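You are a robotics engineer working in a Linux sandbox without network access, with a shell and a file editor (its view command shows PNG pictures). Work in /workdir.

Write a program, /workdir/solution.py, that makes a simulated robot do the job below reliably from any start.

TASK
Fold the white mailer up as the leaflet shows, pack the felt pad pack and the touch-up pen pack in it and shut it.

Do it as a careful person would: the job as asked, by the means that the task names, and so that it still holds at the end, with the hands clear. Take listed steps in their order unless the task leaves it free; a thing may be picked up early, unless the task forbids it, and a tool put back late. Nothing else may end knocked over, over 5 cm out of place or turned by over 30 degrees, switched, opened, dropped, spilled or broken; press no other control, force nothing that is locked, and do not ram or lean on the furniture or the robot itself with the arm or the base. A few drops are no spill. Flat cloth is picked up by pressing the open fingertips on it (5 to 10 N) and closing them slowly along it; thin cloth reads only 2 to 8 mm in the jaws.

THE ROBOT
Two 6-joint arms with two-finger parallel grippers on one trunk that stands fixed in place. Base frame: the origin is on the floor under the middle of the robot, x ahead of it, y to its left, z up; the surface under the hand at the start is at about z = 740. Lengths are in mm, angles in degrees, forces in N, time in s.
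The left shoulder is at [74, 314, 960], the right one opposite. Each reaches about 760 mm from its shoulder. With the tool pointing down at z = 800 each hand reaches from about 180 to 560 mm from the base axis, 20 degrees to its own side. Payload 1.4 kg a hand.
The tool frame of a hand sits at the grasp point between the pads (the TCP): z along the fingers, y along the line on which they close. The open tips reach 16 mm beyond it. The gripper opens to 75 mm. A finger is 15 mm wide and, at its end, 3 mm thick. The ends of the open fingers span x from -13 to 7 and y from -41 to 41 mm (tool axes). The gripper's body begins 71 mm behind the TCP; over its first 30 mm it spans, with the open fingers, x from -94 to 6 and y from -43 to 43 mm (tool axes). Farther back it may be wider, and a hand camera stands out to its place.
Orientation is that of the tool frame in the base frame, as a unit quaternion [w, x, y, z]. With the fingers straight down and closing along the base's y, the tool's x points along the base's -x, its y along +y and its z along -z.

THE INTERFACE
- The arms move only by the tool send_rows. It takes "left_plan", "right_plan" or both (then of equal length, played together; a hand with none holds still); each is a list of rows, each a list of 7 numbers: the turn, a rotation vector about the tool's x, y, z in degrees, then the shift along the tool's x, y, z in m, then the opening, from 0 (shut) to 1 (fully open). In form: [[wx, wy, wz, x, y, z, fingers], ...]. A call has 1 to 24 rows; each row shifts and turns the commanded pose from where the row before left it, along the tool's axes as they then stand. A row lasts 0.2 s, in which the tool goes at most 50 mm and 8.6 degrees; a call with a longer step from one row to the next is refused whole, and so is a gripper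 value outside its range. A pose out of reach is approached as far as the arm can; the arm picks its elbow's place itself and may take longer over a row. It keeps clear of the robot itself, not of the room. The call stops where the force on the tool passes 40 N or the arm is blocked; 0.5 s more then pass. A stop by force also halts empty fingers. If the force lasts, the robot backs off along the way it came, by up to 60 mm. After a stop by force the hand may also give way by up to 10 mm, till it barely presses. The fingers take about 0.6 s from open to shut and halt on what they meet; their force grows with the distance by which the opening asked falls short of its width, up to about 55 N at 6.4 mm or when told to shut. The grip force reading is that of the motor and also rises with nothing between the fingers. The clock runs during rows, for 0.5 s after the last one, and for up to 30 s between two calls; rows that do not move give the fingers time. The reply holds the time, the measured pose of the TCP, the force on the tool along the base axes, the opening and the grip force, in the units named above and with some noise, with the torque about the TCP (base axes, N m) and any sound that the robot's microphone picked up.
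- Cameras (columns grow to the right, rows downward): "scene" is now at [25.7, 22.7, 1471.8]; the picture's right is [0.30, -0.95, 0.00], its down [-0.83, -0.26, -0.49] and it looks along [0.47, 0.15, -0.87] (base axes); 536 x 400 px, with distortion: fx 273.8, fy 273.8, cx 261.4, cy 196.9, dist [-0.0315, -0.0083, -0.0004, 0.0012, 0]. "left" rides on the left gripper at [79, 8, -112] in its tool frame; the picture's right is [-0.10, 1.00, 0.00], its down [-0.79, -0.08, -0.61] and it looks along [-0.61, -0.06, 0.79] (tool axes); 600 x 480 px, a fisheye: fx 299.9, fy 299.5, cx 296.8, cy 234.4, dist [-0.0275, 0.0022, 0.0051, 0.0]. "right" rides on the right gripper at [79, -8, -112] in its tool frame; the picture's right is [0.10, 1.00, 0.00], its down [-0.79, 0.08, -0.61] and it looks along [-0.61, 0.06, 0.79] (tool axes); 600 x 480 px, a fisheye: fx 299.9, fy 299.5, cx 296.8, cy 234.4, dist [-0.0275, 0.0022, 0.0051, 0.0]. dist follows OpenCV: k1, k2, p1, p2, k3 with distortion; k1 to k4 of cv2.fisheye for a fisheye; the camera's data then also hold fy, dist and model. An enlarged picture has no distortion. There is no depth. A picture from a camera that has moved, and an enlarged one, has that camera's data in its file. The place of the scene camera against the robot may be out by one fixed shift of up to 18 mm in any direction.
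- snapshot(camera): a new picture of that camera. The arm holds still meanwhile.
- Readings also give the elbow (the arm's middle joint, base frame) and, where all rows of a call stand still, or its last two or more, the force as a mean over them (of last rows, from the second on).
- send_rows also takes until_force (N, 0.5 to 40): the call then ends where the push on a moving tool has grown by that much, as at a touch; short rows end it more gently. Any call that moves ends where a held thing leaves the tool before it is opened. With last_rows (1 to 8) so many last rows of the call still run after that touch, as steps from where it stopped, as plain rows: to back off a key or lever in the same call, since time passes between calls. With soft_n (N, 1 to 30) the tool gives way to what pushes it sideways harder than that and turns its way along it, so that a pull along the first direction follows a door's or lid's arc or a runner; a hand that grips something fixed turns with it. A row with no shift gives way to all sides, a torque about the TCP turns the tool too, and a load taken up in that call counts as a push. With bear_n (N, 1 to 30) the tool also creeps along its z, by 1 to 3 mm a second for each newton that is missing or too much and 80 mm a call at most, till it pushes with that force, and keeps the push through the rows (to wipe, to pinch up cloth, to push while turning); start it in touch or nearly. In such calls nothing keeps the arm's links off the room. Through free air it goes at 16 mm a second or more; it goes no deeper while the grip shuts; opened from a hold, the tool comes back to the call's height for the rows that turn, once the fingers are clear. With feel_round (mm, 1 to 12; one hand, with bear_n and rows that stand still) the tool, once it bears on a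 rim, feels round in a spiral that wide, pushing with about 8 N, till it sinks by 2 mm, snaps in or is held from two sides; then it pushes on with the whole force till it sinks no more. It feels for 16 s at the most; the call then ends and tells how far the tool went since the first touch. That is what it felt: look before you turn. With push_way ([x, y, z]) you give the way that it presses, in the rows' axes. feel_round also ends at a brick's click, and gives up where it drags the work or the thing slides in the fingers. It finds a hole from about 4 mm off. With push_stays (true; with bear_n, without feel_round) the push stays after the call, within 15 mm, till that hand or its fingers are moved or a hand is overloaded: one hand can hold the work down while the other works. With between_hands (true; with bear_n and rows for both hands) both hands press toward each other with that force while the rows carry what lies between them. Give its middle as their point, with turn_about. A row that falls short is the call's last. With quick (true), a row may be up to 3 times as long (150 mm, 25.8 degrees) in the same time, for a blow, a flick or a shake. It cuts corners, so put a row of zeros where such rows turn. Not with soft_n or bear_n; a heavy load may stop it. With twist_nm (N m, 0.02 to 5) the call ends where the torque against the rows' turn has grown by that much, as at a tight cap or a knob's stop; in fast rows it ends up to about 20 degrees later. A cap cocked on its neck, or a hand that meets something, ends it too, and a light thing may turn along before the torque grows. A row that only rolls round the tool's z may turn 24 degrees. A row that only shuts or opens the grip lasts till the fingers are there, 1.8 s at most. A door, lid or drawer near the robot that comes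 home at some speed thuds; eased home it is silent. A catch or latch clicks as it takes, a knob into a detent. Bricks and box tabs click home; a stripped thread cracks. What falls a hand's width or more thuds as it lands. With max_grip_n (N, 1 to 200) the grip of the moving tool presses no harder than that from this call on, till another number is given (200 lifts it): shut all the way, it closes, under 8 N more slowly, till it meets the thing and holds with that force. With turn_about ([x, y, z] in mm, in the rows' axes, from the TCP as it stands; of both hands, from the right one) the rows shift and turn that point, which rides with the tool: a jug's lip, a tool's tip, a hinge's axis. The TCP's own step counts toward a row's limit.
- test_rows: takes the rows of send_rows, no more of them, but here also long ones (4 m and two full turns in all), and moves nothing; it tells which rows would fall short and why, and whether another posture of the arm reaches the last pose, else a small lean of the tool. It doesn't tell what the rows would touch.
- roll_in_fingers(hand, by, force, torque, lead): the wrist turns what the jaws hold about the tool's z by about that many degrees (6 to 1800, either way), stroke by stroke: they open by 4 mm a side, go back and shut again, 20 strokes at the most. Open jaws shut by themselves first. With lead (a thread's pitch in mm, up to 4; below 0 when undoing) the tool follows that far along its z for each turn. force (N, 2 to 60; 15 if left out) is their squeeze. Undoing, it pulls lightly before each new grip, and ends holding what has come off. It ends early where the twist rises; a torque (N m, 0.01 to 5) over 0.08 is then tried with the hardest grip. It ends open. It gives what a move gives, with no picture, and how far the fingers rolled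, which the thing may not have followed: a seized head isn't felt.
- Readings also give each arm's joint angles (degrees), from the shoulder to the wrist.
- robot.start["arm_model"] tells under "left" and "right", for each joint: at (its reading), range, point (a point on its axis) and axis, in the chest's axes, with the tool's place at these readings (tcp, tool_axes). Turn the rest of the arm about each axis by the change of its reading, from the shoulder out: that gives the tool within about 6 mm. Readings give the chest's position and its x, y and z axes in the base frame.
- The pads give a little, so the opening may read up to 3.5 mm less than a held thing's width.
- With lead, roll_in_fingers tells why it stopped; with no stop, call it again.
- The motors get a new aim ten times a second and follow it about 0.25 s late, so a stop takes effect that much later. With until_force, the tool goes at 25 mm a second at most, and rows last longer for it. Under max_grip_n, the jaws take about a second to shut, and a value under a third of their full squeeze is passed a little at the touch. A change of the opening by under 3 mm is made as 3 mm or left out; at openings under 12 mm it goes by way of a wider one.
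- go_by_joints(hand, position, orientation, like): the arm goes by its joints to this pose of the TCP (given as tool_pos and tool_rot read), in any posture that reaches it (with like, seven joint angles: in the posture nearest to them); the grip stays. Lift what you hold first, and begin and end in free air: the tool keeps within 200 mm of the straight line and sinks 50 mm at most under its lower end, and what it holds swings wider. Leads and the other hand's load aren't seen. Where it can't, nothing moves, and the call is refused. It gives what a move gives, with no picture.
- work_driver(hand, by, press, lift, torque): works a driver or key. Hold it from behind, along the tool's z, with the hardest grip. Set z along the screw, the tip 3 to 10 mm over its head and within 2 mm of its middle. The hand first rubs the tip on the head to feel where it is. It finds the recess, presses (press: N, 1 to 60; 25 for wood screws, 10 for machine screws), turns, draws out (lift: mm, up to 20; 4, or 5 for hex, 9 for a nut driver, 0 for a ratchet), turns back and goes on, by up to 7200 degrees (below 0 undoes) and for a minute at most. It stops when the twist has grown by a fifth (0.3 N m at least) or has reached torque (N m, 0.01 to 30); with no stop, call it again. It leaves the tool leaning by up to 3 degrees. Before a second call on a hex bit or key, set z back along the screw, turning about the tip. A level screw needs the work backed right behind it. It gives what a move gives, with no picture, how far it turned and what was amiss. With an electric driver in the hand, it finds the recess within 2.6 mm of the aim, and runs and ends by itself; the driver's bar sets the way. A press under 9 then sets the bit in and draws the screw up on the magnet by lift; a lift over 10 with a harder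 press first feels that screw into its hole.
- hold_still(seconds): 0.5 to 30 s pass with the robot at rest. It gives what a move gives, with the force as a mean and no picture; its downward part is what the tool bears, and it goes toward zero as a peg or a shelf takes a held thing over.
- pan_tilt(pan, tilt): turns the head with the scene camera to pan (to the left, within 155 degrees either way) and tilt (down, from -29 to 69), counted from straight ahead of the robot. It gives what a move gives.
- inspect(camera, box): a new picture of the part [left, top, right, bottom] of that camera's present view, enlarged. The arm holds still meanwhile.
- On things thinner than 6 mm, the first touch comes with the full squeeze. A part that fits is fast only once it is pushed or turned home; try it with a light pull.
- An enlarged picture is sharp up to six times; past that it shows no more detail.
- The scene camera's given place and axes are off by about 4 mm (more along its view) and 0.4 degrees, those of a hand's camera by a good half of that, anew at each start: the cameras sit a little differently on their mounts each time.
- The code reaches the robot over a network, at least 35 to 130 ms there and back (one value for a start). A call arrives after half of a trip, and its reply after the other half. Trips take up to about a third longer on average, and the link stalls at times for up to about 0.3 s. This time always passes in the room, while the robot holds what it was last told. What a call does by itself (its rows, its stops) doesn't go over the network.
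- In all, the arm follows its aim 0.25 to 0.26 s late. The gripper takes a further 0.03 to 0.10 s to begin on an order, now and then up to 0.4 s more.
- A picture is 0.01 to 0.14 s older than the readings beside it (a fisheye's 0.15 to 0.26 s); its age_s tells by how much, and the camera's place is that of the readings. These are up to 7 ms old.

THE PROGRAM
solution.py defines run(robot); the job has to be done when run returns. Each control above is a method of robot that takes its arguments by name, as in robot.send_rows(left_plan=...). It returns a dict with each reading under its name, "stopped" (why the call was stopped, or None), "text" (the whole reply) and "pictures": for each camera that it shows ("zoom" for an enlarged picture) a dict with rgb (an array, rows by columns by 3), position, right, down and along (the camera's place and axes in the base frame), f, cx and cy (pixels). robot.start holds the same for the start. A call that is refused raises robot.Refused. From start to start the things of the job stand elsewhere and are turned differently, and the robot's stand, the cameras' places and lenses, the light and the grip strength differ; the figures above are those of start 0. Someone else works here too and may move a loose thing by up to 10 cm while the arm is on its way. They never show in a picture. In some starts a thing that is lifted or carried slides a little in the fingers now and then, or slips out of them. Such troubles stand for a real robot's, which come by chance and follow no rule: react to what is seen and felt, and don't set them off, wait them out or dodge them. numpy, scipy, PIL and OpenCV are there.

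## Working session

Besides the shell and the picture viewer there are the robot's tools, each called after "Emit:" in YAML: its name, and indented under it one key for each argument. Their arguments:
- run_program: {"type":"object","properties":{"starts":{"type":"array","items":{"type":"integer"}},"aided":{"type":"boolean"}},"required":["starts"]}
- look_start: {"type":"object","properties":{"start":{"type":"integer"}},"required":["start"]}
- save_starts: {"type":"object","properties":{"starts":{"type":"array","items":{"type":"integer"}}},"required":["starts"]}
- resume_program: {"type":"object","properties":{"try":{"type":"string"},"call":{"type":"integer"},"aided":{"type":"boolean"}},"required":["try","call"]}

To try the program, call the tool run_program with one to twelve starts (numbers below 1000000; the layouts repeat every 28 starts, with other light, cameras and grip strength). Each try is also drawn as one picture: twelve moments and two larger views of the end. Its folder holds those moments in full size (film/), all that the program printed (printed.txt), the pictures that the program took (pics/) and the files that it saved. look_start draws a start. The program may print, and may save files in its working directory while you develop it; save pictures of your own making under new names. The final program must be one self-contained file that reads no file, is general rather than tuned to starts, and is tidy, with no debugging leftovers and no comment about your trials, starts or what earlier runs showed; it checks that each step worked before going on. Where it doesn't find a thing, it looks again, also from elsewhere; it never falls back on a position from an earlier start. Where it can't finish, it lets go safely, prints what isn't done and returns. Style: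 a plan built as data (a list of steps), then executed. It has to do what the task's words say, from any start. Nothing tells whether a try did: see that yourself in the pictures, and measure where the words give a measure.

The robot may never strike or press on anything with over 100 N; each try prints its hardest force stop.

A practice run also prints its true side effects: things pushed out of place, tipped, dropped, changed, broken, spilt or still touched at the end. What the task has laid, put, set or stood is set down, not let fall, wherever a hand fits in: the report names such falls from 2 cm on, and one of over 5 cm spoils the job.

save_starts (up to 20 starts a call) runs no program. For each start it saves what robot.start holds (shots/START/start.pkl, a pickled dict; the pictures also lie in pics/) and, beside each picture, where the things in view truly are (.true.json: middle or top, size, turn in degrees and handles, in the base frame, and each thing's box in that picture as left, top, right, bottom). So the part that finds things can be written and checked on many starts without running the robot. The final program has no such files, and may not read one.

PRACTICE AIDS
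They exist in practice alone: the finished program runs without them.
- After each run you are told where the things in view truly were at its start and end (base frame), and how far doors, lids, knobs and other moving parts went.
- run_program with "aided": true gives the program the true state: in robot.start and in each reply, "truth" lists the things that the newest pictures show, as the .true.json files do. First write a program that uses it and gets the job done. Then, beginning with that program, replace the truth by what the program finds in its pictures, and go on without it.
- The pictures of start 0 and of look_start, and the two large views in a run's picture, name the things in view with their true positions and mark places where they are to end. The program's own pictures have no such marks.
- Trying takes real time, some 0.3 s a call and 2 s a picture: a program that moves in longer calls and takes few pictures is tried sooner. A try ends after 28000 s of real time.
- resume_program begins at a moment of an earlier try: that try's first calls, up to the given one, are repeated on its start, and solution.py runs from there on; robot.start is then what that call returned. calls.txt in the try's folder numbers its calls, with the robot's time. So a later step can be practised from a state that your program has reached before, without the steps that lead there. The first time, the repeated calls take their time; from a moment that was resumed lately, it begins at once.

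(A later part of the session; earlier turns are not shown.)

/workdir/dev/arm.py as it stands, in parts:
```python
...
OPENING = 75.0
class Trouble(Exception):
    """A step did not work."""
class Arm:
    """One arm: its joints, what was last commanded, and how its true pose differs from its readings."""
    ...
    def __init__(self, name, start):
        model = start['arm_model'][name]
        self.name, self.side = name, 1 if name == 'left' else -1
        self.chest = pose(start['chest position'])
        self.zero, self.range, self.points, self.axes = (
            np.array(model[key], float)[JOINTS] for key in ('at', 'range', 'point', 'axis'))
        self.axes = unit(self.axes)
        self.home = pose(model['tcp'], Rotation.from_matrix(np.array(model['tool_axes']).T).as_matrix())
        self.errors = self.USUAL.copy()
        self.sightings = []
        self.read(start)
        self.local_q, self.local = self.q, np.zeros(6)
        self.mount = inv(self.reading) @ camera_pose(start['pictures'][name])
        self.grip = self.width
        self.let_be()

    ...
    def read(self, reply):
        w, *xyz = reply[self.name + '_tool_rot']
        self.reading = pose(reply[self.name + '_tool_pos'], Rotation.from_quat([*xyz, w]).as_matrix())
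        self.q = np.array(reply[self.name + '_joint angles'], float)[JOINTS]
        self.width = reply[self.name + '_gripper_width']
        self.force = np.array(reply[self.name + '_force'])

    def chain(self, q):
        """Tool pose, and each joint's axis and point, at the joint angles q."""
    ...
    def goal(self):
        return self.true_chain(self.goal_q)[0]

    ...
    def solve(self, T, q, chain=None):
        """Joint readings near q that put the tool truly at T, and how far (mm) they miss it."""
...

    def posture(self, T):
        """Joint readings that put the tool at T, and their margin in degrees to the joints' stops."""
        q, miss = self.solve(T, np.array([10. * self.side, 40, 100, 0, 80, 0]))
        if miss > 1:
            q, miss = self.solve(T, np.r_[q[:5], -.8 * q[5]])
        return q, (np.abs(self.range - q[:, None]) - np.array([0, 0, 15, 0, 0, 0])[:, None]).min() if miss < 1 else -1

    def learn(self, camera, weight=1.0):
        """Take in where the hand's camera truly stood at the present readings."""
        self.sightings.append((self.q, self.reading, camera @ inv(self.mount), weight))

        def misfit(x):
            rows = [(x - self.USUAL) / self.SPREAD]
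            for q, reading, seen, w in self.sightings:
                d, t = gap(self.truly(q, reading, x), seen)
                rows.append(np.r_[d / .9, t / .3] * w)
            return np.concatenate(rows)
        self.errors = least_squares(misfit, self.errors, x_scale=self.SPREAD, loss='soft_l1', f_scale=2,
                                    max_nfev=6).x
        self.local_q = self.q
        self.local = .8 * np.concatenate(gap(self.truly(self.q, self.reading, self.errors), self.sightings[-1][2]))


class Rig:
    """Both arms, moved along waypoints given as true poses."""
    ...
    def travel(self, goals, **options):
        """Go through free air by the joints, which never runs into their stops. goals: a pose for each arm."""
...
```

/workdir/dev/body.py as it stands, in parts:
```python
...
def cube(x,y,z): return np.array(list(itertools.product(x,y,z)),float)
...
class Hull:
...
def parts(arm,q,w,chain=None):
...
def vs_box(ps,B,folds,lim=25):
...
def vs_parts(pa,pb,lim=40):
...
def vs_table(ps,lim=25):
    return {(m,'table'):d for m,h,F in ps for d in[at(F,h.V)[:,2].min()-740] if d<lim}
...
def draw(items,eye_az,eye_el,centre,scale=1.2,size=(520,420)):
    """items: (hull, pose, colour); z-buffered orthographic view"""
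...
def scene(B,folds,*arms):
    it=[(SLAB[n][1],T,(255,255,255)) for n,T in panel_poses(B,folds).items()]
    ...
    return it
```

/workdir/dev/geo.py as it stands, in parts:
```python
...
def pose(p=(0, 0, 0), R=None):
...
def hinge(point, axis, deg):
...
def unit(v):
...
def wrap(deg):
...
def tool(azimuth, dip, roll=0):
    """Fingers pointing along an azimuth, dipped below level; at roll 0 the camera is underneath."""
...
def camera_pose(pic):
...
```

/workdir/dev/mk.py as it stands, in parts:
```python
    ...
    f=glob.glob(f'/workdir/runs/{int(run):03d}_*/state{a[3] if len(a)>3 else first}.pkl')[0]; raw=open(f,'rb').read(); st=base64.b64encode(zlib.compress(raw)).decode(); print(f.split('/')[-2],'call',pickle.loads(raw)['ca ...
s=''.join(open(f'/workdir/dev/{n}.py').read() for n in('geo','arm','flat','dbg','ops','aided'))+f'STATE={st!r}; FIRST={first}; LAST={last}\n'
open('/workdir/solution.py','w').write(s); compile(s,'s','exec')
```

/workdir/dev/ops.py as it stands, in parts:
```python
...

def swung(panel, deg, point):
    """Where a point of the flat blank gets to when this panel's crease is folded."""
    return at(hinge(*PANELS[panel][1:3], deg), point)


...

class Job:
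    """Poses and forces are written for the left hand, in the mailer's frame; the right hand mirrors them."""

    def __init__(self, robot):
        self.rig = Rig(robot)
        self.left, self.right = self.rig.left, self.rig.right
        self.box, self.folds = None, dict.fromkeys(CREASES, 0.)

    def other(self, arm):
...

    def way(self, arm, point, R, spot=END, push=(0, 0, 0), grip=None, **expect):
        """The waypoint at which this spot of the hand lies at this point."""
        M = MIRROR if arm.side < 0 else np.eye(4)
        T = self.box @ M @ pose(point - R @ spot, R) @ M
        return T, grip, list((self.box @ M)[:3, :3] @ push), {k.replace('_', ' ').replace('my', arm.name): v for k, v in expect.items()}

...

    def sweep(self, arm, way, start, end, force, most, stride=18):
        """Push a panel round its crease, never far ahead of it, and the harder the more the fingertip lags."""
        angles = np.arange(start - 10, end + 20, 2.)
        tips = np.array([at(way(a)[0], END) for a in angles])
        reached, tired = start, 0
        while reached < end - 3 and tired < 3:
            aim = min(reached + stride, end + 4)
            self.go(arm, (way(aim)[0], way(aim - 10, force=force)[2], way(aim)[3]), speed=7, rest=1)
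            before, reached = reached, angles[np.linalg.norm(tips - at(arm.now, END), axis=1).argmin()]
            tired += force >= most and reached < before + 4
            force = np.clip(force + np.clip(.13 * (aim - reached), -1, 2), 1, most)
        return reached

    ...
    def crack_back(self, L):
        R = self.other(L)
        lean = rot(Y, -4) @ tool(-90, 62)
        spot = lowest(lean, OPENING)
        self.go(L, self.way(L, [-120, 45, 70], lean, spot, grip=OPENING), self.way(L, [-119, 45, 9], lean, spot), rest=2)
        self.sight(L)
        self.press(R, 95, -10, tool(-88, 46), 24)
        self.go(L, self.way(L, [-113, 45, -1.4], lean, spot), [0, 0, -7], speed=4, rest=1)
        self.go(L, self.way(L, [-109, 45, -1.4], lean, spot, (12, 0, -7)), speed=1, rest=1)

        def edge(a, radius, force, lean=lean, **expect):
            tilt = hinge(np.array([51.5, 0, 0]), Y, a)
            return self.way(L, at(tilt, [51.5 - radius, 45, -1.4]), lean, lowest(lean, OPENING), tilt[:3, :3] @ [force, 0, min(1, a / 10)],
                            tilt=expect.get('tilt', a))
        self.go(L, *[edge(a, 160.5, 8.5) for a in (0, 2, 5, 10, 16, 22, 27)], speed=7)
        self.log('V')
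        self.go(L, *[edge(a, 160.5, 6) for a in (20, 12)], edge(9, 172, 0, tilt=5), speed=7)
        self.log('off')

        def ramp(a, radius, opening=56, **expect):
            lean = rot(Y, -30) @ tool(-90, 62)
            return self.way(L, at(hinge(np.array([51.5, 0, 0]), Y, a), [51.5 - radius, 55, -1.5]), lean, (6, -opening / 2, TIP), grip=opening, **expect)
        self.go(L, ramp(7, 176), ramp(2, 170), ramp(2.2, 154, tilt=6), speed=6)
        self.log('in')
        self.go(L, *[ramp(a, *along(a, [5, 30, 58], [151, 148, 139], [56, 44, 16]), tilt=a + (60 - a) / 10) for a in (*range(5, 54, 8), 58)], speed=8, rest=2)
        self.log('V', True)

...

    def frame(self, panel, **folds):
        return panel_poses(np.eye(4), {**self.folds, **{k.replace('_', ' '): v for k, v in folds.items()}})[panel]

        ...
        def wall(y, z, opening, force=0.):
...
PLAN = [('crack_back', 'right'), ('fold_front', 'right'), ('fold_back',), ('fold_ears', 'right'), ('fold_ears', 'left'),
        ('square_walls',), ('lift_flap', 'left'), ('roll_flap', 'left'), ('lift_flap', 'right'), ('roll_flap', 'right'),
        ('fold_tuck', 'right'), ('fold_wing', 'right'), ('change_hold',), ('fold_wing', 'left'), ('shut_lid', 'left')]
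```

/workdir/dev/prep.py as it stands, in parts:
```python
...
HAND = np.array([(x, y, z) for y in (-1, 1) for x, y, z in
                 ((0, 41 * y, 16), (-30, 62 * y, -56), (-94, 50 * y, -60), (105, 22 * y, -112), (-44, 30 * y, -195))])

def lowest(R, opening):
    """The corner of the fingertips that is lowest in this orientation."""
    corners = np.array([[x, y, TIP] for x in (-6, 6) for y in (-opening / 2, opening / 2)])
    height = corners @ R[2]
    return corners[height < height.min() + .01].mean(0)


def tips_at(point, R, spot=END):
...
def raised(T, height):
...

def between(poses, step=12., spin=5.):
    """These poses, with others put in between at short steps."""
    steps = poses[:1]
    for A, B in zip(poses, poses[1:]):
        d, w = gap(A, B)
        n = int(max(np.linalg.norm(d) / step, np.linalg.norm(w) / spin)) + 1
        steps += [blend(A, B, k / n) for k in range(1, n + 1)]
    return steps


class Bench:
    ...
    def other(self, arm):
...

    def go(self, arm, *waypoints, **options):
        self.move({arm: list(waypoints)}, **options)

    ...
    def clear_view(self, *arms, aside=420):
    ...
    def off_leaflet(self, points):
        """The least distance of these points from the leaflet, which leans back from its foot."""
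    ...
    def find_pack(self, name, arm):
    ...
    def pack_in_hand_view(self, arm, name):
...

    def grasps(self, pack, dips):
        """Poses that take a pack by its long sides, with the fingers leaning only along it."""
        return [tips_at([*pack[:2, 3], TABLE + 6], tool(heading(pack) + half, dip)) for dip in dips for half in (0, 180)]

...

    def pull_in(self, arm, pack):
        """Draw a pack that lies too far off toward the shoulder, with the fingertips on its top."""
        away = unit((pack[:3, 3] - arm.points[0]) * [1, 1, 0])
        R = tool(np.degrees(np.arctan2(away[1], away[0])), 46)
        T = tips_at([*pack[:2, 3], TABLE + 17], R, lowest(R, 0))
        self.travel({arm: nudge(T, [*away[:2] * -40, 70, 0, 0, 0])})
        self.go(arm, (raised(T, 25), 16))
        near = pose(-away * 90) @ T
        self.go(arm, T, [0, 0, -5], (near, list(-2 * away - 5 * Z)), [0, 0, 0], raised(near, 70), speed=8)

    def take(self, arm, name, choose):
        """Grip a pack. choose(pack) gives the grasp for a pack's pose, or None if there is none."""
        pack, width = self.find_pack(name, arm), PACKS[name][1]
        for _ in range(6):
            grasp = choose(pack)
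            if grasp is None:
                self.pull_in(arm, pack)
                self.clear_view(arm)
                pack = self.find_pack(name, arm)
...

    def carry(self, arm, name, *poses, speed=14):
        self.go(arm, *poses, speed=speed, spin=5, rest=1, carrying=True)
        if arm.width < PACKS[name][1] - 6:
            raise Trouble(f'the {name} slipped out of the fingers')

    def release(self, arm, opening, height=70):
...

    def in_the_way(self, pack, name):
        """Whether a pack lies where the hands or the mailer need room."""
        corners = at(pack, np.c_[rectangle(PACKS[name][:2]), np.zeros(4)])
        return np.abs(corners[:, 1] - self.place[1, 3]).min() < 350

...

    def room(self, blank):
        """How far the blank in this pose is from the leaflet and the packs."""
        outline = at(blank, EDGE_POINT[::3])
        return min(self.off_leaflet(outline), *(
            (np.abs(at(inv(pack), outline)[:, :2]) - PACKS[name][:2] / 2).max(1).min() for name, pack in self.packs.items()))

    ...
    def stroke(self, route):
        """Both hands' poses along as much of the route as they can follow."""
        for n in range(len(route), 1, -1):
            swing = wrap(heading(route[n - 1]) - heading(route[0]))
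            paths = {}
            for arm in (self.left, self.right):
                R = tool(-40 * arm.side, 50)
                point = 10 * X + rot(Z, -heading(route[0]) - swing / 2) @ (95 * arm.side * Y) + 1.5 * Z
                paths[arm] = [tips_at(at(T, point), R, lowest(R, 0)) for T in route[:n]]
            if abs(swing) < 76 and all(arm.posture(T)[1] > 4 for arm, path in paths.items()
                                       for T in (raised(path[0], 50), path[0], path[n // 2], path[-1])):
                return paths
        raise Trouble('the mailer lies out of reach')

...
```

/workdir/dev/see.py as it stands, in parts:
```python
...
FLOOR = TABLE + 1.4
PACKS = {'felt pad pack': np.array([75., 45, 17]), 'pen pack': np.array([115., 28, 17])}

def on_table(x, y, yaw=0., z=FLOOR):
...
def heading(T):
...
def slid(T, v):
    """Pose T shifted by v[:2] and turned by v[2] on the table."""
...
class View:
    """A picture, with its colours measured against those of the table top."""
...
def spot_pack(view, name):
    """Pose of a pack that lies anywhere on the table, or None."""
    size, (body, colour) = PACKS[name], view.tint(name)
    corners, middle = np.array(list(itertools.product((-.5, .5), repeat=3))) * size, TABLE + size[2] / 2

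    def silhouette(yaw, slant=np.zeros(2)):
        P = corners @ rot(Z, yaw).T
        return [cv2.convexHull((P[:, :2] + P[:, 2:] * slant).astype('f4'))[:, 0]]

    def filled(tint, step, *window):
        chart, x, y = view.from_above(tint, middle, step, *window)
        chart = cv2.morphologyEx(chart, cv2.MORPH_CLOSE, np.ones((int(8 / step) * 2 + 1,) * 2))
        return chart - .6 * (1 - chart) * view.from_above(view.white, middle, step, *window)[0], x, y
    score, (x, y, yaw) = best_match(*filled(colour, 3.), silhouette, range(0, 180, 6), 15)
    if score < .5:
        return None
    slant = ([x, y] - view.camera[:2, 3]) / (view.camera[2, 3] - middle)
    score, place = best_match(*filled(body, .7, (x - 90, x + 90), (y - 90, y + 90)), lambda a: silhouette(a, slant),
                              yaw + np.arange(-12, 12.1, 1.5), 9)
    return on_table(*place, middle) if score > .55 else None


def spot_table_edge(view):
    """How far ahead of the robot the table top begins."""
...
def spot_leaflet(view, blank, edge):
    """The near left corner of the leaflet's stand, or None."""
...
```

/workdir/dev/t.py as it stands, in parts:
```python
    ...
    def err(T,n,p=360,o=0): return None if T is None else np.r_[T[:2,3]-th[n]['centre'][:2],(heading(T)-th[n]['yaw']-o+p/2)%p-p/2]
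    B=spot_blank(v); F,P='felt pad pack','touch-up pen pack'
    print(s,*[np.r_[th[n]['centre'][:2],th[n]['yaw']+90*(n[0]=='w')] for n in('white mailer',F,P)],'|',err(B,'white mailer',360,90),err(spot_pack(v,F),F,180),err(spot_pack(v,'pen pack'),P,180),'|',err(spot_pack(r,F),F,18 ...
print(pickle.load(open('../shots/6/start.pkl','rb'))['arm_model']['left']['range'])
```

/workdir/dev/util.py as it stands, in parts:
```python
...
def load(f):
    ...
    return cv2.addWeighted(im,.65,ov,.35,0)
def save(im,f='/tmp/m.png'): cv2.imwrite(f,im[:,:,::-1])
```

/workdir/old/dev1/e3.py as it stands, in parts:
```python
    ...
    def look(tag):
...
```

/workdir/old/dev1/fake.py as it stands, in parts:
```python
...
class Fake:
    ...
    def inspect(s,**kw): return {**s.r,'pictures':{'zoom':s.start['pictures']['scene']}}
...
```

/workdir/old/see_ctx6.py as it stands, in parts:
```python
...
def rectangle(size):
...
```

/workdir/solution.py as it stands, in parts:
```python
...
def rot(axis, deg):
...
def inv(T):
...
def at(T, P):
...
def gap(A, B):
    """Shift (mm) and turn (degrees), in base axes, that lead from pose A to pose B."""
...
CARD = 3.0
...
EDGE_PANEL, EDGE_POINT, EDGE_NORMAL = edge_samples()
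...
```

```bash
cd /workdir/dev; python - <<'E'
a=open('arm.py').read()
i=a.index("    def posture(self"); j=a.index("    def learn(self")
a=a[:i]+'''    def posture(self, T, *onward):
        """Joint readings that put the tool at T, and their least margin in degrees to the joints' stops,
        there and along the onward poses; below zero where one is out of reach."""
        first, miss = self.solve(T, np.array([10., 40, 100, 0, 80, 0]))
        if miss > 1:
            first, miss = self.solve(T, np.r_[first[:5], -.8 * first[5]])
        q, margin = first, np.inf
        for T in (T, *onward):
            q, miss = self.solve(T, q)
            if miss > 1:
                return first, -1
            margin = min(margin, (np.abs(self.range - q[:, None]).min(1) - [0, 0, 15, 0, 0, 0]).min())
        return first, margin

'''+a[j:]
open('arm.py','w').write(a)
s=open('prep.py').read()
i=s.index("    def grasps(self"); j=s.index("    def pull_in")
s=s[:i]+'''    def best_way(self, arm, ways):
        """Of these lists of poses, the first that stays well off the joints' stops and the leaflet, or the best."""
        best = (3, None)
        for way in ways:
            poses = [raised(way[0], 70), *way, raised(way[-1], 70)]
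            ease = min(arm.posture(*poses)[1], self.off_leaflet([at(T, HAND) for T in poses]))
            best = max(best, (ease, way), key=lambda option: option[0])
            if ease > 18:
                break
        return best[1]

'''+s[j:]
s=s.replace('''def between(''','''def grasps(pack, dip, offset=0.):
    """The two poses that take a pack by its long sides, with the fingers leaning only along it."""
    return [tips_at([*at(pack, -way * offset * X)[:2], TABLE + 6], tool(heading(pack) + 90 - 90 * way, dip))
            for way in (1, -1)]


def carried(start, end, spin, n=7):
    """Poses from start to the place end, turned by spin about the upright on the way."""
    return [pose(start[:3, 3] + (end - start[:3, 3]) * t, rot(Z, spin * t) @ start[:3, :3])
            for t in np.linspace(0, 1, n)]


def between(''')
i=s.index("    def take(self"); j=s.index("    def carry(")
s=s[:i]+'''    def take(self, arm, name, ways):
        """Grip a pack. ways(pack) lists ways to carry it, each beginning with a grasp; the one chosen is returned."""
        pack, width = self.find_pack(name, arm), PACKS[name][1]
        for _ in range(6):
            way = self.best_way(arm, ways(pack))
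            if way is None:
                self.pull_in(arm, pack)
                seen = None
            else:
                self.travel({arm: raised(way[0], 70)})
                self.go(arm, OPENING, rest=1)
                seen = self.pack_in_hand_view(arm, name)
            if seen is None:
                self.clear_view(arm)
                pack = self.find_pack(name, arm)
                continue
            swing = wrap(2 * (heading(seen) - heading(pack))) / 2
            if np.linalg.norm(gap(pack, seen)[0]) < 15 and abs(swing) < 8:
                break
            pack = seen
        else:
            raise Trouble(f'the {name} cannot be reached')
        self.log('seen %s' % np.r_[gap(pack, seen)[0][:2], swing])
        grasp = slid(pack, [*gap(pack, seen)[0][:2], swing]) @ inv(pack) @ way[0]
        self.go(arm, (raised(grasp, 30), min(OPENING, width + 26)), grasp, speed=8, rest=1)
        self.go(arm, 0, rest=5, max_grip_n=10)
        self.log('gripped')
        if abs(arm.width - width) > 6:
            self.release(arm, OPENING)
            raise Trouble(f'the fingers missed the {name}')
        return [grasp, *way[1:]]

'''+s[j:]
i=s.index("    def in_the_way("); j=s.index("    def room(")
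s=s[:i]+'''    def parked(self, name):
        """Whether a pack lies clear of the room that the hands and the mailer need, and within easy reach."""
        x, y, _ = at(self.packs[name], np.c_[rectangle(PACKS[name][:2]), np.zeros(4)]).T
        return np.abs(y - self.place[1, 3]).min() > 335 and x.mean() < 500

    def park(self, name, arm):
        """Set a pack aside, carrying it just over the table."""
        beyond = max(arm.side * self.place[1, 3] + 405, (at(self.box, EDGE_POINT)[:, 1] * arm.side).max() + 65)
        spot = np.array([self.place[0, 3] - 20, arm.side * min(beyond, 485), 0])

        def ways(pack):
            for spin, dip in itertools.product((0, 35, -35, 70, -70), (90, 75, 60)):
                for grasp in grasps(pack, dip):
                    yield carried(grasp, spot + grasp[:3, 3] * Z + rot(Z, spin) @ gap(pack, grasp)[0] * (X + Y), spin)
        way = self.take(arm, name, ways)
        self.carry(arm, name, *[raised(T, 14) for T in way])
        self.carry(arm, name, (way[-1], [0, 0, -2]), speed=4)
        self.log('down')
        self.release(arm, min(OPENING, PACKS[name][1] + 20))
        self.clear_view(arm)
        self.find_pack(name, arm)

'''+s[j:]
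s=s.replace('''            if abs(swing) < 76 and all(arm.posture(T)[1] > 4 for arm, path in paths.items()
                                       for T in (raised(path[0], 50), path[0], path[n // 2], path[-1])):''','''            if abs(swing) < 76 and all(arm.posture(raised(path[0], 50), *path[::4], raised(path[-1], 60))[1] > 4
                                       for arm, path in paths.items()):''')
open('prep.py','w').write(s)

o=open('ops.py').read()
i=o.index("# ----"); j=o.index("def swung")
o=o[:i]+o[j:]
i=o.index("class Job:"); j=o.index("    def way(self")
o=o[:i]+'''class Job(Bench):
    """Poses and forces are written for the left hand, in the mailer's frame; the right hand mirrors them."""

'''+o[j:]
i=o.index("    def go(self"); j=o.index("    def sweep(")
o=o[:i]+o[j:]
i=o.index("def lowest("); j=o.index("PLAN =")
o=o[:i]+o[j:]
o=o.replace('''    def frame(self, panel''','''    def pack_in(self, name, arm):
        """Set a pack on the floor of the tray, with the fingers leaning away from the nearest wall."""
        (x, y, offset, lean), width = BERTHS[name], PACKS[name][1]
        z = CARD / 2 + 6 * np.cos(np.radians(lean)) + width / 2 * np.sin(np.radians(abs(lean)))

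        def over(x, y, z, lean=0.):
            return self.way(arm, [x, y, z], rot(Y, lean) @ tool(-90, 70))[0]
        beside = over(-10, 215, 22)

        def ways(pack):
            for grasp in grasps(pack, 70, offset):
                for extra in (0, -360 * arm.side):
                    yield carried(grasp, beside[:3, 3] * (X + Y) + grasp[:3, 3] * Z, gap(grasp, beside)[1][2] + extra, 9)
        way = self.take(arm, name, ways)
        self.carry(arm, name, *[raised(T, 18) for T in way])
        self.carry(arm, name, over(-10, 215, 86), over(x / 2, y + 15, 86), over(x / 2, y, 60, lean / 2), over(x - lean / 4, y, z + 22, lean))
        self.log('in')
        self.carry(arm, name, over(x, y, z + 8, lean), (over(x, y, z, lean), [0, 0, -1.5]), speed=4)
        self.log('set', True)
        self.go(arm, [0, 0, 0], width + 6, rest=3, max_grip_n=200)
        self.go(arm, over(x - lean / 4, y, z + 24, lean), over(x / 2, y, 70, lean / 2), over(0, y + 40, 100), over(-30, 215, 120), speed=8)
        self.look()

    def frame(self, panel''')
o=o.replace("def swung","BERTHS = {'felt pad pack': (17, 30, 0, -16), 'pen pack': (-21, 22, 12, 14)}\n\n\ndef swung")
o=o[:o.index("PLAN =")]+'''PLAN = [('survey',), ('calibrate',), ('park', 'felt pad pack', 'right'), ('park', 'pen pack', 'left'), ('slide_blank',), ('calibrate',),
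        ('crack_back', 'right'), ('fold_front', 'right'), ('fold_back',), ('fold_ears', 'right'), ('fold_ears', 'left'),
        ('square_walls',), ('lift_flap', 'left'), ('roll_flap', 'left'), ('lift_flap', 'right'), ('roll_flap', 'right'),
        ('pack_in', 'felt pad pack', 'right'), ('pack_in', 'pen pack', 'left'),
        ('fold_tuck', 'right'), ('fold_wing', 'right'), ('change_hold',), ('fold_wing', 'left'), ('shut_lid', 'left')]
'''
o=o.replace('''        R = self.other(L)
        lean = rot(Y, -4)''','''        R = self.other(L)
        self.travel({arm: self.way(arm, [-60, 230, 130], tool(-60, 55))[0] for arm in (L, R)})
        lean = rot(Y, -4)''')
open('ops.py','w').write(o)
E
cat > dry.py <<'E'
"""dry.py first last [x y yaw] [s:start] [p:rows] [l:limit]: clearances along the plan, offline"""
import sys,pickle,inspect,json,numpy as np,cv2,body
exec(''.join(open(f'/workdir/dev/{n}.py').read() for n in('geo','arm','flat','see')))
for n in('prep','ops'): exec(compile(open(f'/workdir/dev/{n}.py').read(),n,'exec'))
np.set_printoptions(precision=0,suppress=True,linewidth=170)
opt=lambda k,d:([v[2:] for v in sys.argv[1:] if v[:2]==k+':']+[d])[0]
a=[v for v in sys.argv[1:] if ':' not in v]; first,last=int(a[0]),int(a[1]); cx,cy,yaw=map(float,a[2:5]) if len(a)>2 else(440,20,0)
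want=[int(k) for k in opt('p','-1').split(',')]; LIM=float(opt('l',6)); S=opt('s',None)
class Robot: start=pickle.load(open(f'/workdir/shots/{S or 6}/start.pkl','rb'))
job=Job(Robot); job.box=job.place=on_table(cx,cy,yaw); job.leaflet=np.array([cx+90,cy-195]); job.edge=200; state={'tilt':0.}; queue=[]; row=0; step=-1; ims=[]; LOW=[]
job.packs={'felt pad pack':on_table(cx-20,cy-405,40,748.5),'pen pack':on_table(cx-20,cy+405,70,748.5)}
if S:
    th={t['name']:t for c in('left','right','scene') for t in json.load(open(f'/workdir/shots/{S}/pics/000_{c}.true.json'))['things']}
    job.box=on_table(*th['white mailer']['centre'][:2],th['white mailer']['yaw']+90)
    job.packs={k:on_table(*th[n]['centre'][:2],th[n]['yaw'],748.5) for k,n in(('felt pad pack',)*2,('pen pack','touch-up pen pack'))}
    pic=Robot.start['pictures']['scene']; v=View(pic,camera_pose(pic)); job.edge=spot_table_edge(v); job.leaflet=spot_leaflet(v,job.box,job.edge)
    if job.leaflet is None: job.leaflet=np.array([job.edge+325,-170])
    job.place=on_table(np.median([job.edge+128,440,job.leaflet[0]-100]),max(20,job.leaflet[1]+195)); print('START',S,'edge',job.edge,'leaflet',job.leaflet,'place',job.place[:2,3])
HP='tip finger carriage body motor lug cam stalk'.split()
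ROOM=[('chest',body.Hull(body.cube((-70,125),(-230,230),(860,915))),np.eye(4)),('plate',body.Hull(body.cube((-70,125),(-420,420),(880,905))),np.eye(4)),
      ('leaflet',body.Hull(np.array([(x,y,z) for y in(0,-420) for x,z in((0,0),(134,265),(193,0))],float)),pose([*job.leaflet,740]))]
def note(self,paths,k,n):
    new={}
    for p in paths.values():
        if k<len(p) and isinstance(p[k],tuple): new.update(next((v for v in p[k] if isinstance(v,dict)),{}))
    old=dict(state); state.update(new)
    queue.extend({key:old.get(key,0)+(v-old.get(key,0))*t for key,v in state.items()} for t in np.arange(1,n+1)/n)
def play(self,plans,**kw):
    global row
    near={}; n=max(map(len,plans.values())); r0=row; margin=(99,'')
    for i in range(n):
        for a,p in plans.items(): a.goal_q,a.grip,a.push=p[i]; a.q=a.goal_q; a.reading=a.chain(a.q)[0]; a.width=a.grip if a.grip or not HELD.get(a) else PACKS[HELD[a]][1]
        st=dict(queue[min(i,len(queue)-1)]); row+=1
        if not first<=step<=last: continue
        B=job.box
        if st['tilt']: B=B@hinge(np.array([51.5,0,0]),Y,st['tilt']); st['back']=max(st['tilt'],st.get('back',0))
        ps={a:body.parts(a,a.goal_q,a.width) for a in self.arms.values()}
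        for a,T in REL.items(): ps[a].append(('pack',PK[HELD[a]],a.goal@T))
        d=body.vs_parts(*ps.values(),36); d={k:v-(8 if all(n.rstrip('+-') in HP for n in k) else 28) for k,v in d.items()}
        d={('L'+k[0],'R'+k[1]):v for k,v in d.items()}
        for a in ps:
            if a not in plans and not any(queue[0].get(k)!=queue[-1].get(k) for k in queue[-1]): continue
            e={**body.vs_box(ps[a],B,st,LIM),**body.vs_table(ps[a]),**body.vs_parts([p for p in ps[a] if p[0]!='upper'],ROOM+[(k[:4],PK[k],T) for k,T in job.packs.items() if k!=HELD.get(a)],20)}
            d.update({(a.name[0].upper()+m,t):v for (m,t),v in e.items() if not((m[:3]=='tip' and t not in('leaflet','felt','pen ') and PLAN[step][0]!='pack_in' or m in('pack','tip+','tip-') and t in('table','floor')) and v>-2.5)})
            m=np.minimum(a.q-a.range[:,0],a.range[:,1]-a.q); margin=min(margin,(m.min(),f'{a.name[0]}J{m.argmin()+1}'))
        for k,v in d.items():
            if v<LIM and v<near.get(k,(99,))[0]: near[k]=(v,row)
        if row in want:
            it=body.scene(B,st,*ps.values())+[(PK[k],T,(0,200,0)) for k,T in job.packs.items() if k not in HELD.values()]; ims.append(np.hstack([body.draw(it,az,el,job.box[:3,3]+[0,0,70],1.0,(500,380)) for az,el in((180,12),(180,90),(110,15))])); cv2.putText(ims[-1],str(row),(3,15),0,.5,0)
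    queue.clear()
    best={}
    for (m,t),(v,r) in sorted(near.items(),key=lambda t:t[1]): best.setdefault((m[0],t.rstrip('+-')),f'{m}/{t}:{v:.0f}@{r}')
    if near or margin[0]<5: print(f'   {[f.filename[0]+str(f.lineno) for f in inspect.stack() if f.filename in("ops","prep")][-1]} rows {r0+1}-{row}:',' '.join(list(best.values())[:5]),f'{margin[1]} margin {margin[0]:.0f}' if margin[0]<5 else '')
HELD,REL={},{}; PK={k:body.Hull(body.cube(*[(-v/2,v/2) for v in s])) for k,s in PACKS.items()}
Rig.note,Rig.play=note,play; Rig.call=lambda *a,**k:{}
Arm.now=property(lambda a:a.goal); Job.sight=lambda s,a,**k:a.sightings.append(0) or True
Job.find_blank=lambda *a,**k:None; Job.survey=lambda s:s.clear_view(); Job.find_pack=lambda s,n,a:s.packs[n]; Job.pack_in_hand_view=lambda s,a,n:s.packs[n]
_take,_stroke,_pull=Job.take,Job.stroke,Job.pull_in
def take(s,a,n,w): HELD[a]=n; way=_take(s,a,n,w); REL[a]=inv(a.goal)@s.packs[n]; return way
def pull(s,a,p): print('   pull in'); _pull(s,a,p); s.packs[HELD[a]]=pose(-90*unit((p[:3,3]-a.points[0])*[1,1,0]))@p
def stroke(s,r): p=_stroke(s,r); s.next=r[len(p[s.left])-1]; print('   stroke to',s.next[:2,3],round(heading(s.next)),'room',round(min(map(s.room,r)))); return p
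def log(s,tag,*a):
    if tag[:6]=='stroke': s.box=s.next
    if tag in('down','set'):
        for arm in list(REL): T=arm.goal@REL.pop(arm); s.packs[HELD[arm]]=on_table(*T[:2,3],heading(T),748.5+3*(tag=='set')); 
Job.take,Job.stroke,Job.log,Job.pull_in=take,stroke,log,pull
Job.look=lambda s:s.folds.update({k:v for k,v in state.items() if k!='tilt'})
try:
    for step,(name,*args) in list(enumerate(PLAN))[:last+1]:
        if step<first and step in(1,2,3,4,5): continue
        if step>=first and not S: print(step,name,args,'row',row)
        HELD.clear()
        if name=='park' and job.parked(args[0]): continue
        getattr(job,name)(*[job.rig.arms.get(a,a) for a in args])
        if name=='park': print('   parked',args[0],job.packs[args[0]][:2,3],job.parked(args[0]))
except Trouble as e: print('TROUBLE',e,[f.filename+str(f.lineno) for f in inspect.trace() if f.filename in('ops','prep')])
if ims: cv2.imwrite('/tmp/m.png',np.vstack(ims))
E
(for s in 0 1 2 3 4 5 6; do python dry.py 2 4 s:$s l:2; done > /tmp/a.txt 2>&1 &  for s in 7 8 9 10 11 12 13; do python dry.py 2 4 s:$s l:2; done > /tmp/b.txt 2>&1; wait); cat /tmp/a.txt /tmp/b.txt | cut -c1-150 | head -120
```

```text
START 0 edge 310.0 leaflet [ 649. -119.] place [440.  76.]
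Traceback (most recent call last):
  File "/workdir/dev/dry.py", line 73, in <module>
    if name=='park' and job.parked(args[0]): continue
                        ~~~~~~~~~~^^^^^^^^^
  File "prep", line 219, in parked
NameError: name 'rectangle' is not defined
START 1 edge 302.0 leaflet [ 631. -329.] place [440.  20.]
Traceback (most recent call last):
  File "/workdir/dev/dry.py", line 73, in <module>
    if name=='park' and job.parked(args[0]): continue
                        ~~~~~~~~~~^^^^^^^^^
  File "prep", line 219, in parked
NameError: name 'rectangle' is not defined
START 2 edge 246.0 leaflet [ 592. -269.] place [440.  20.]
Traceback (most recent call last):
  File "/workdir/dev/dry.py", line 73, in <module>
    if name=='park' and job.parked(args[0]): continue
                        ~~~~~~~~~~^^^^^^^^^
  File "prep", line 219, in parked
NameError: name 'rectangle' is not defined
START 3 edge 260.0 leaflet [ 585. -170.] place [440.  25.]
Traceback (most recent call last):
  File "/workdir/dev/dry.py", line 73, in <module>
    if name=='park' and job.parked(args[0]): continue
                        ~~~~~~~~~~^^^^^^^^^
  File "prep", line 219, in parked
NameError: name 'rectangle' is not defined
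START 4 edge 196.0 leaflet [ 521. -170.] place [421.  25.]
Traceback (most recent call last):
  File "/workdir/dev/dry.py", line 73, in <module>
    if name=='park' and job.parked(args[0]): continue
                        ~~~~~~~~~~^^^^^^^^^
  File "prep", line 219, in parked
NameError: name 'rectangle' is not defined
START 5 edge 304.0 leaflet [ 589. -191.] place [440.  20.]
Traceback (most recent call last):
  File "/workdir/dev/dry.py", line 73, in <module>
    if name=='park' and job.parked(args[0]): continue
                        ~~~~~~~~~~^^^^^^^^^
  File "prep", line 219, in parked
NameError: name 'rectangle' is not defined
START 6 edge 302.0 leaflet [ 643. -329.] place [440.  20.]
Traceback (most recent call last):
  File "/workdir/dev/dry.py", line 73, in <module>
    if name=='park' and job.parked(args[0]): continue
                        ~~~~~~~~~~^^^^^^^^^
  File "prep", line 219, in parked
NameError: name 'rectangle' is not defined
START 7 edge 310.0 leaflet [ 610. -209.] place [440.  20.]
Traceback (most recent call last):
  File "/workdir/dev/dry.py", line 73, in <module>
    if name=='park' and job.parked(args[0]): continue
                        ~~~~~~~~~~^^^^^^^^^
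  File "prep", line 219, in parked
NameError: name 'rectangle' is not defined
START 8 edge 262.0 leaflet [ 587. -170.] place [440.  25.]
Traceback (most recent call last):
  File "/workdir/dev/dry.py", line 73, in <module>
    if name=='park' and job.parked(args[0]): continue
                        ~~~~~~~~~~^^^^^^^^^
  File "prep", line 219, in parked
NameError: name 'rectangle' is not defined
START 9 edge 262.0 leaflet [ 604. -248.] place [440.  20.]
Traceback (most recent call last):
  File "/workdir/dev/dry.py", line 73, in <module>
    if name=='park' and job.parked(args[0]): continue
                        ~~~~~~~~~~^^^^^^^^^
  File "prep", line 219, in parked
NameError: name 'rectangle' is not defined
START 10 edge 198.0 leaflet [ 550. -245.] place [440.  20.]
Traceback (most recent call last):
  File "/workdir/dev/dry.py", line 73, in <module>
    if name=='park' and job.parked(args[0]): continue
                        ~~~~~~~~~~^^^^^^^^^
  File "prep", line 219, in parked
NameError: name 'rectangle' is not defined
START 11 edge 240.0 leaflet [ 574. -233.] place [440.  20.]
Traceback (most recent call last):
  File "/workdir/dev/dry.py", line 73, in <module>
    if name=='park' and job.parked(args[0]): continue
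                        ~~~~~~~~~~^^^^^^^^^
  File "prep", line 219, in parked
NameError: name 'rectangle' is not defined
START 12 edge 248.0 leaflet [ 508. -329.] place [408.  20.]
Traceback (most recent call last):
  File "/workdir/dev/dry.py", line 73, in <module>
    if name=='park' and job.parked(args[0]): continue
                        ~~~~~~~~~~^^^^^^^^^
  File "prep", line 219, in parked
NameError: name 'rectangle' is not defined
START 13 edge 268.0 leaflet [ 595. -199.] place [440.  20.]
Traceback (most recent call last):
  File "/workdir/dev/dry.py", line 73, in <module>
    if name=='park' and job.parked(args[0]): continue
                        ~~~~~~~~~~^^^^^^^^^
  File "prep", line 219, in parked
NameError: name 'rectangle' is not defined
```

```bash
cd /workdir/dev; python - <<'E'
s=open('prep.py').read()
s=s.replace("x, y, _ = at(self.packs[name], np.c_[rectangle(PACKS[name][:2]), np.zeros(4)]).T","x, y, _ = at(self.packs[name], CUBE * PACKS[name]).T")
open('prep.py','w').write(s)
s=open('see.py').read()
s=s.replace("corners, middle = np.array(list(itertools.product((-.5, .5), repeat=3))) * size,","corners, middle = CUBE * size,")
s=s.replace("PACKS = {","CUBE = np.array(list(itertools.product((-.5, .5), repeat=3)))\nPACKS = {")
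open('see.py','w').write(s)
s=open('dry.py').read()
s=s.replace("    if job.leaflet is None: job.leaflet=np.array([job.edge+325,-170])","    job.leaflet=np.array([job.edge+325,max(job.leaflet[1],-200)])")
open('dry.py','w').write(s)
E
(for s in 0 1 2 3 4 5 6; do python dry.py 2 4 s:$s l:2; done > /tmp/a.txt 2>&1 &  for s in 7 8 9 10 11 12 13; do python dry.py 2 4 s:$s l:2; done > /tmp/b.txt 2>&1; wait); cat /tmp/a.txt /tmp/b.txt | grep -v 'parked.*True' | tr -s ' ' | sed 's/stroke to//' | tr '\n' ';' | sed 's/START/\n/g' | cut -c1-420
```

```text
 0 edge 310.0 leaflet [ 635. -119.] place [440. 76.];  [440. 76.] 0 room 67;
 1 edge 302.0 leaflet [ 627. -200.] place [440. 20.];  [473. 60.] -54 room 36;  [440. 20.] 0 room 36;
 2 edge 246.0 leaflet [ 571. -200.] place [440. 20.];  [442. 67.] -44 room 37;  [440. 20.] 0 room 41;Traceback (most recent call last):; File "/workdir/dev/dry.py", line 17, in <module>; job.leaflet=np.array([job.edge+325,max(job.leaflet[1],-200)]); ~~~~~~~~~~~^^^;TypeError: 'NoneType' object is not subscriptable;Traceback (most recent call last):; File "/workdir/dev/dry.py", line 17, in <module>; job.leaflet=np.arra
 5 edge 304.0 leaflet [ 629. -191.] place [440. 20.]; pull in;  [433. 19.] 39 room 47;  [440. 20.] 0 room 71;
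 6 edge 302.0 leaflet [ 627. -200.] place [440. 20.];  [440. 20.] 0 room 72;
 7 edge 310.0 leaflet [ 635. -200.] place [440. 20.];  [461. 84.] -74 room 57;  [440. 20.] 0 room 57;Traceback (most recent call last):; File "/workdir/dev/dry.py", line 17, in <module>; job.leaflet=np.array([job.edge+325,max(job.leaflet[1],-200)]); ~~~~~~~~~~~^^^;TypeError: 'NoneType' object is not subscriptable;
 9 edge 262.0 leaflet [ 587. -200.] place [440. 20.];  [416. 8.] 50 room 50;  [440. 20.] 0 room 50;
 10 edge 198.0 leaflet [ 523. -200.] place [423. 20.];  [415. 66.] -39 room 38;  [423. 20.] 0 room 53;
 11 edge 240.0 leaflet [ 565. -200.] place [440. 20.];  [440. 20.] 0 room 37;
 12 edge 248.0 leaflet [ 573. -200.] place [440. 20.];  [440. 20.] 0 room 65;
 13 edge 268.0 leaflet [ 593. -199.] place [440. 20.];  [440. 20.] 0 room 89;
```

```bash
cd /workdir/dev; python dry.py 16 17 440 20 0 l:5; python dry.py 16 17 445 80 0 l:1 | tr '\n' ';'; python dry.py 12 15 440 20 0 l:0
```

```text
16 pack_in ['felt pad pack', 'right'] row 1215
   o249 rows 1216-1232: Rcarriage+/tuck:4@1217 
   o251 rows 1273-1296: Lfinger-/Rpack:-32@1293 Lbracket/Rbody:-31@1293 Lm5/Rm5:-30@1295 Lbracket/Rlug:-24@1294 Lbracket/Rcarriage+:-21@1293 
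   o253 rows 1297-1303: Lm5/Rm5:-39@1301 Ltip-/Rpack:-27@1302 Lbody/Rmotor:-22@1302 Lbracket/Rlug:-20@1297 Lbracket/Rbody:-18@1297 
   o255 rows 1304-1310: Lm5/Rm5:-37@1304 Lbody/Rmotor:-22@1304 Llug/Rlug:-18@1304 Lbody/Rcarriage+:-17@1307 Lcarriage-/Rbody:-17@1304 
   o256 rows 1311-1345: Lm5/Rm5:-38@1311 Lm5/Rbody:-30@1319 Lm5/Rlug:-24@1319 Lbracket/Rcarriage+:-22@1319 Lbracket/Rfinger+:-21@1319 
17 pack_in ['pen pack', 'left'] row 1345
   o249 rows 1346-1361: Lbody/left wing:-11@1348 Lfinger+/left top:-11@1347 Lfinger+/left outer:-10@1347 Lfinger-/left inner:-9@1348 Lfinger+/left back ear:-8@1347 
   o251 rows 1419-1443: Lm5/tuck:-26@1442 
   o253 rows 1444-1450: Lm5/tuck:-26@1444 Lpack/felt:-1@1449 Lm5/lid:2@1449 
   o255 rows 1451-1456: Lm5/tuck:-22@1451 Lm5/lid:2@1451 
   o256 rows 1457-1492: Lm5/tuck:-26@1459 
16 pack_in ['felt pad pack', 'right'] row 1218;   o251 rows 1275-1298: Lfinger-/Rpack:-32@1295 Lm5/Rm5:-31@1297 Lbracket/Rbody:-27@1295 Lbracket/Rlug:-19@1296 Lbracket/Rcarriage+:-18@1294 ;   o253 rows 1299-1305: Lm5/Rm5:-35@1301 Ltip-/Rpack:-27@1304 Lbody/Rmotor:-22@1304 Lbracket/Rbody:-18@1299 Llug/Rlug:-18@1303 ;   o255 rows 1306-1312: Lm5/Rm5:-34@1306 Lbody/Rmotor:-22@1306 Llug/Rlug:-18@1306 Lbody/Rcarriage+:-17@1309 Lcarriage-/Rbody:-17@1306 ;   o256 rows 1313-1347: Lm5/Rm5:-35@1313 Lbracket/Rbody:-26@1320 Lbracket/Rlug:-20@1318 Lbody/Rmotor:-19@1313 Lm5/Rcarriage-:-19@1321 ;17 pack_in ['pen pack', 'left'] row 1347;   o249 rows 1348-1363: Lfinger+/left top:-11@1349 Lfinger+/left outer:-11@1349 Lbody/left wing:-10@1350 Lfinger+/left inner:-10@1349 Lfinger+/left back ear:-9@1349 ;   o251 rows 1421-1445: Lm5/tuck:-24@1444 ;   o253 rows 1446-1452: Lm5/tuck:-23@1446 Lpack/felt:-1@1451 Lm5/lid:-0@1451 ;   o255 rows 1453-1458: Lm5/tuck:-20@1453 Lm5/lid:-0@1453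 ;   o256 rows 1459-1494: Lm5/tuck:-24@1462 ;12 lift_flap ['left'] row 806
13 roll_flap ['left'] row 899
   o219 rows 953-962: Lm5/Rm5:-1@961 
   o222 rows 963-966: Ltip+/left outer:-7@964 Lm5/Rm5:-7@964 Ltip+/left top:-6@964 Ltip+/left front ear:-4@963 Lfinger+/left inner:-2@964 
   o224 rows 967-971: Ltip+/left front ear:-6@967 Ltip+/left outer:-5@967 Ltip+/left top:-5@967 Ltip-/left inner:-5@967 Lm5/Rm5:-3@967 
   o228 rows 972-979: Ltip+/left outer:-7@976 Ltip+/left top:-7@976 Ltip+/left front ear:-6@972 Lm5/Rm5:-5@976 Ltip-/left inner:-4@972 
   o228 rows 980-984: Ltip+/left outer:-7@980 Ltip+/left top:-7@980 Ltip+/left front ear:-5@980 Lm5/Rm5:-5@980 Lfinger-/left inner:-3@980 
   o228 rows 985-989: Ltip+/left outer:-7@985 Ltip+/left top:-7@985 Ltip+/left front ear:-5@985 Lm5/Rm5:-5@985 Lfinger-/left inner:-3@985 
   o232 rows 990-995: Ltip+/left outer:-7@990 Ltip+/left top:-7@990 Ltip+/left front ear:-5@990 Lm5/Rm5:-5@990 Lfinger-/left inner:-3@990 
   o233 rows 996-1005: Lm5/Rm5:-5@996 
14 lift_flap ['right'] row 1005
   o185 rows 1008-1020: Lm5/Rm5:-5@1020 
15 roll_flap ['right'] row 1109
   o219 rows 1163-1172: Lm5/Rm5:-2@1171 
   o222 rows 1173-1176: Lm5/Rm5:-9@1174 Rtip-/right outer:-6@1174 Rtip-/right top:-6@1174 Rtip-/right front ear:-4@1173 Rfinger-/right inner:-2@1174 
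   o224 rows 1177-1181: Rtip-/right front ear:-6@1177 Rtip-/right outer:-5@1177 Rtip-/right top:-5@1177 Lm5/Rm5:-5@1177 Rtip+/right inner:-5@1177 
   o228 rows 1182-1189: Lm5/Rm5:-7@1186 Rtip-/right outer:-7@1186 Rtip-/right top:-7@1186 Rtip-/right front ear:-6@1182 Rtip+/right inner:-4@1182 
   o228 rows 1190-1194: Lm5/Rm5:-7@1190 Rtip-/right outer:-7@1190 Rtip-/right top:-7@1190 Rtip-/right front ear:-5@1190 Rfinger+/right inner:-3@1190 
   o228 rows 1195-1199: Lm5/Rm5:-7@1195 Rtip-/right outer:-7@1195 Rtip-/right top:-7@1195 Rtip-/right front ear:-5@1195 Rfinger+/right inner:-3@1195 
   o232 rows 1200-1205: Lm5/Rm5:-7@1200 Rtip-/right outer:-7@1200 Rtip-/right top:-7@1200 Rtip-/right front ear:-5@1200 Rfinger+/right inner:-3@1200 
   o233 rows 1206-1215: Lm5/Rm5:-6@1206 
```

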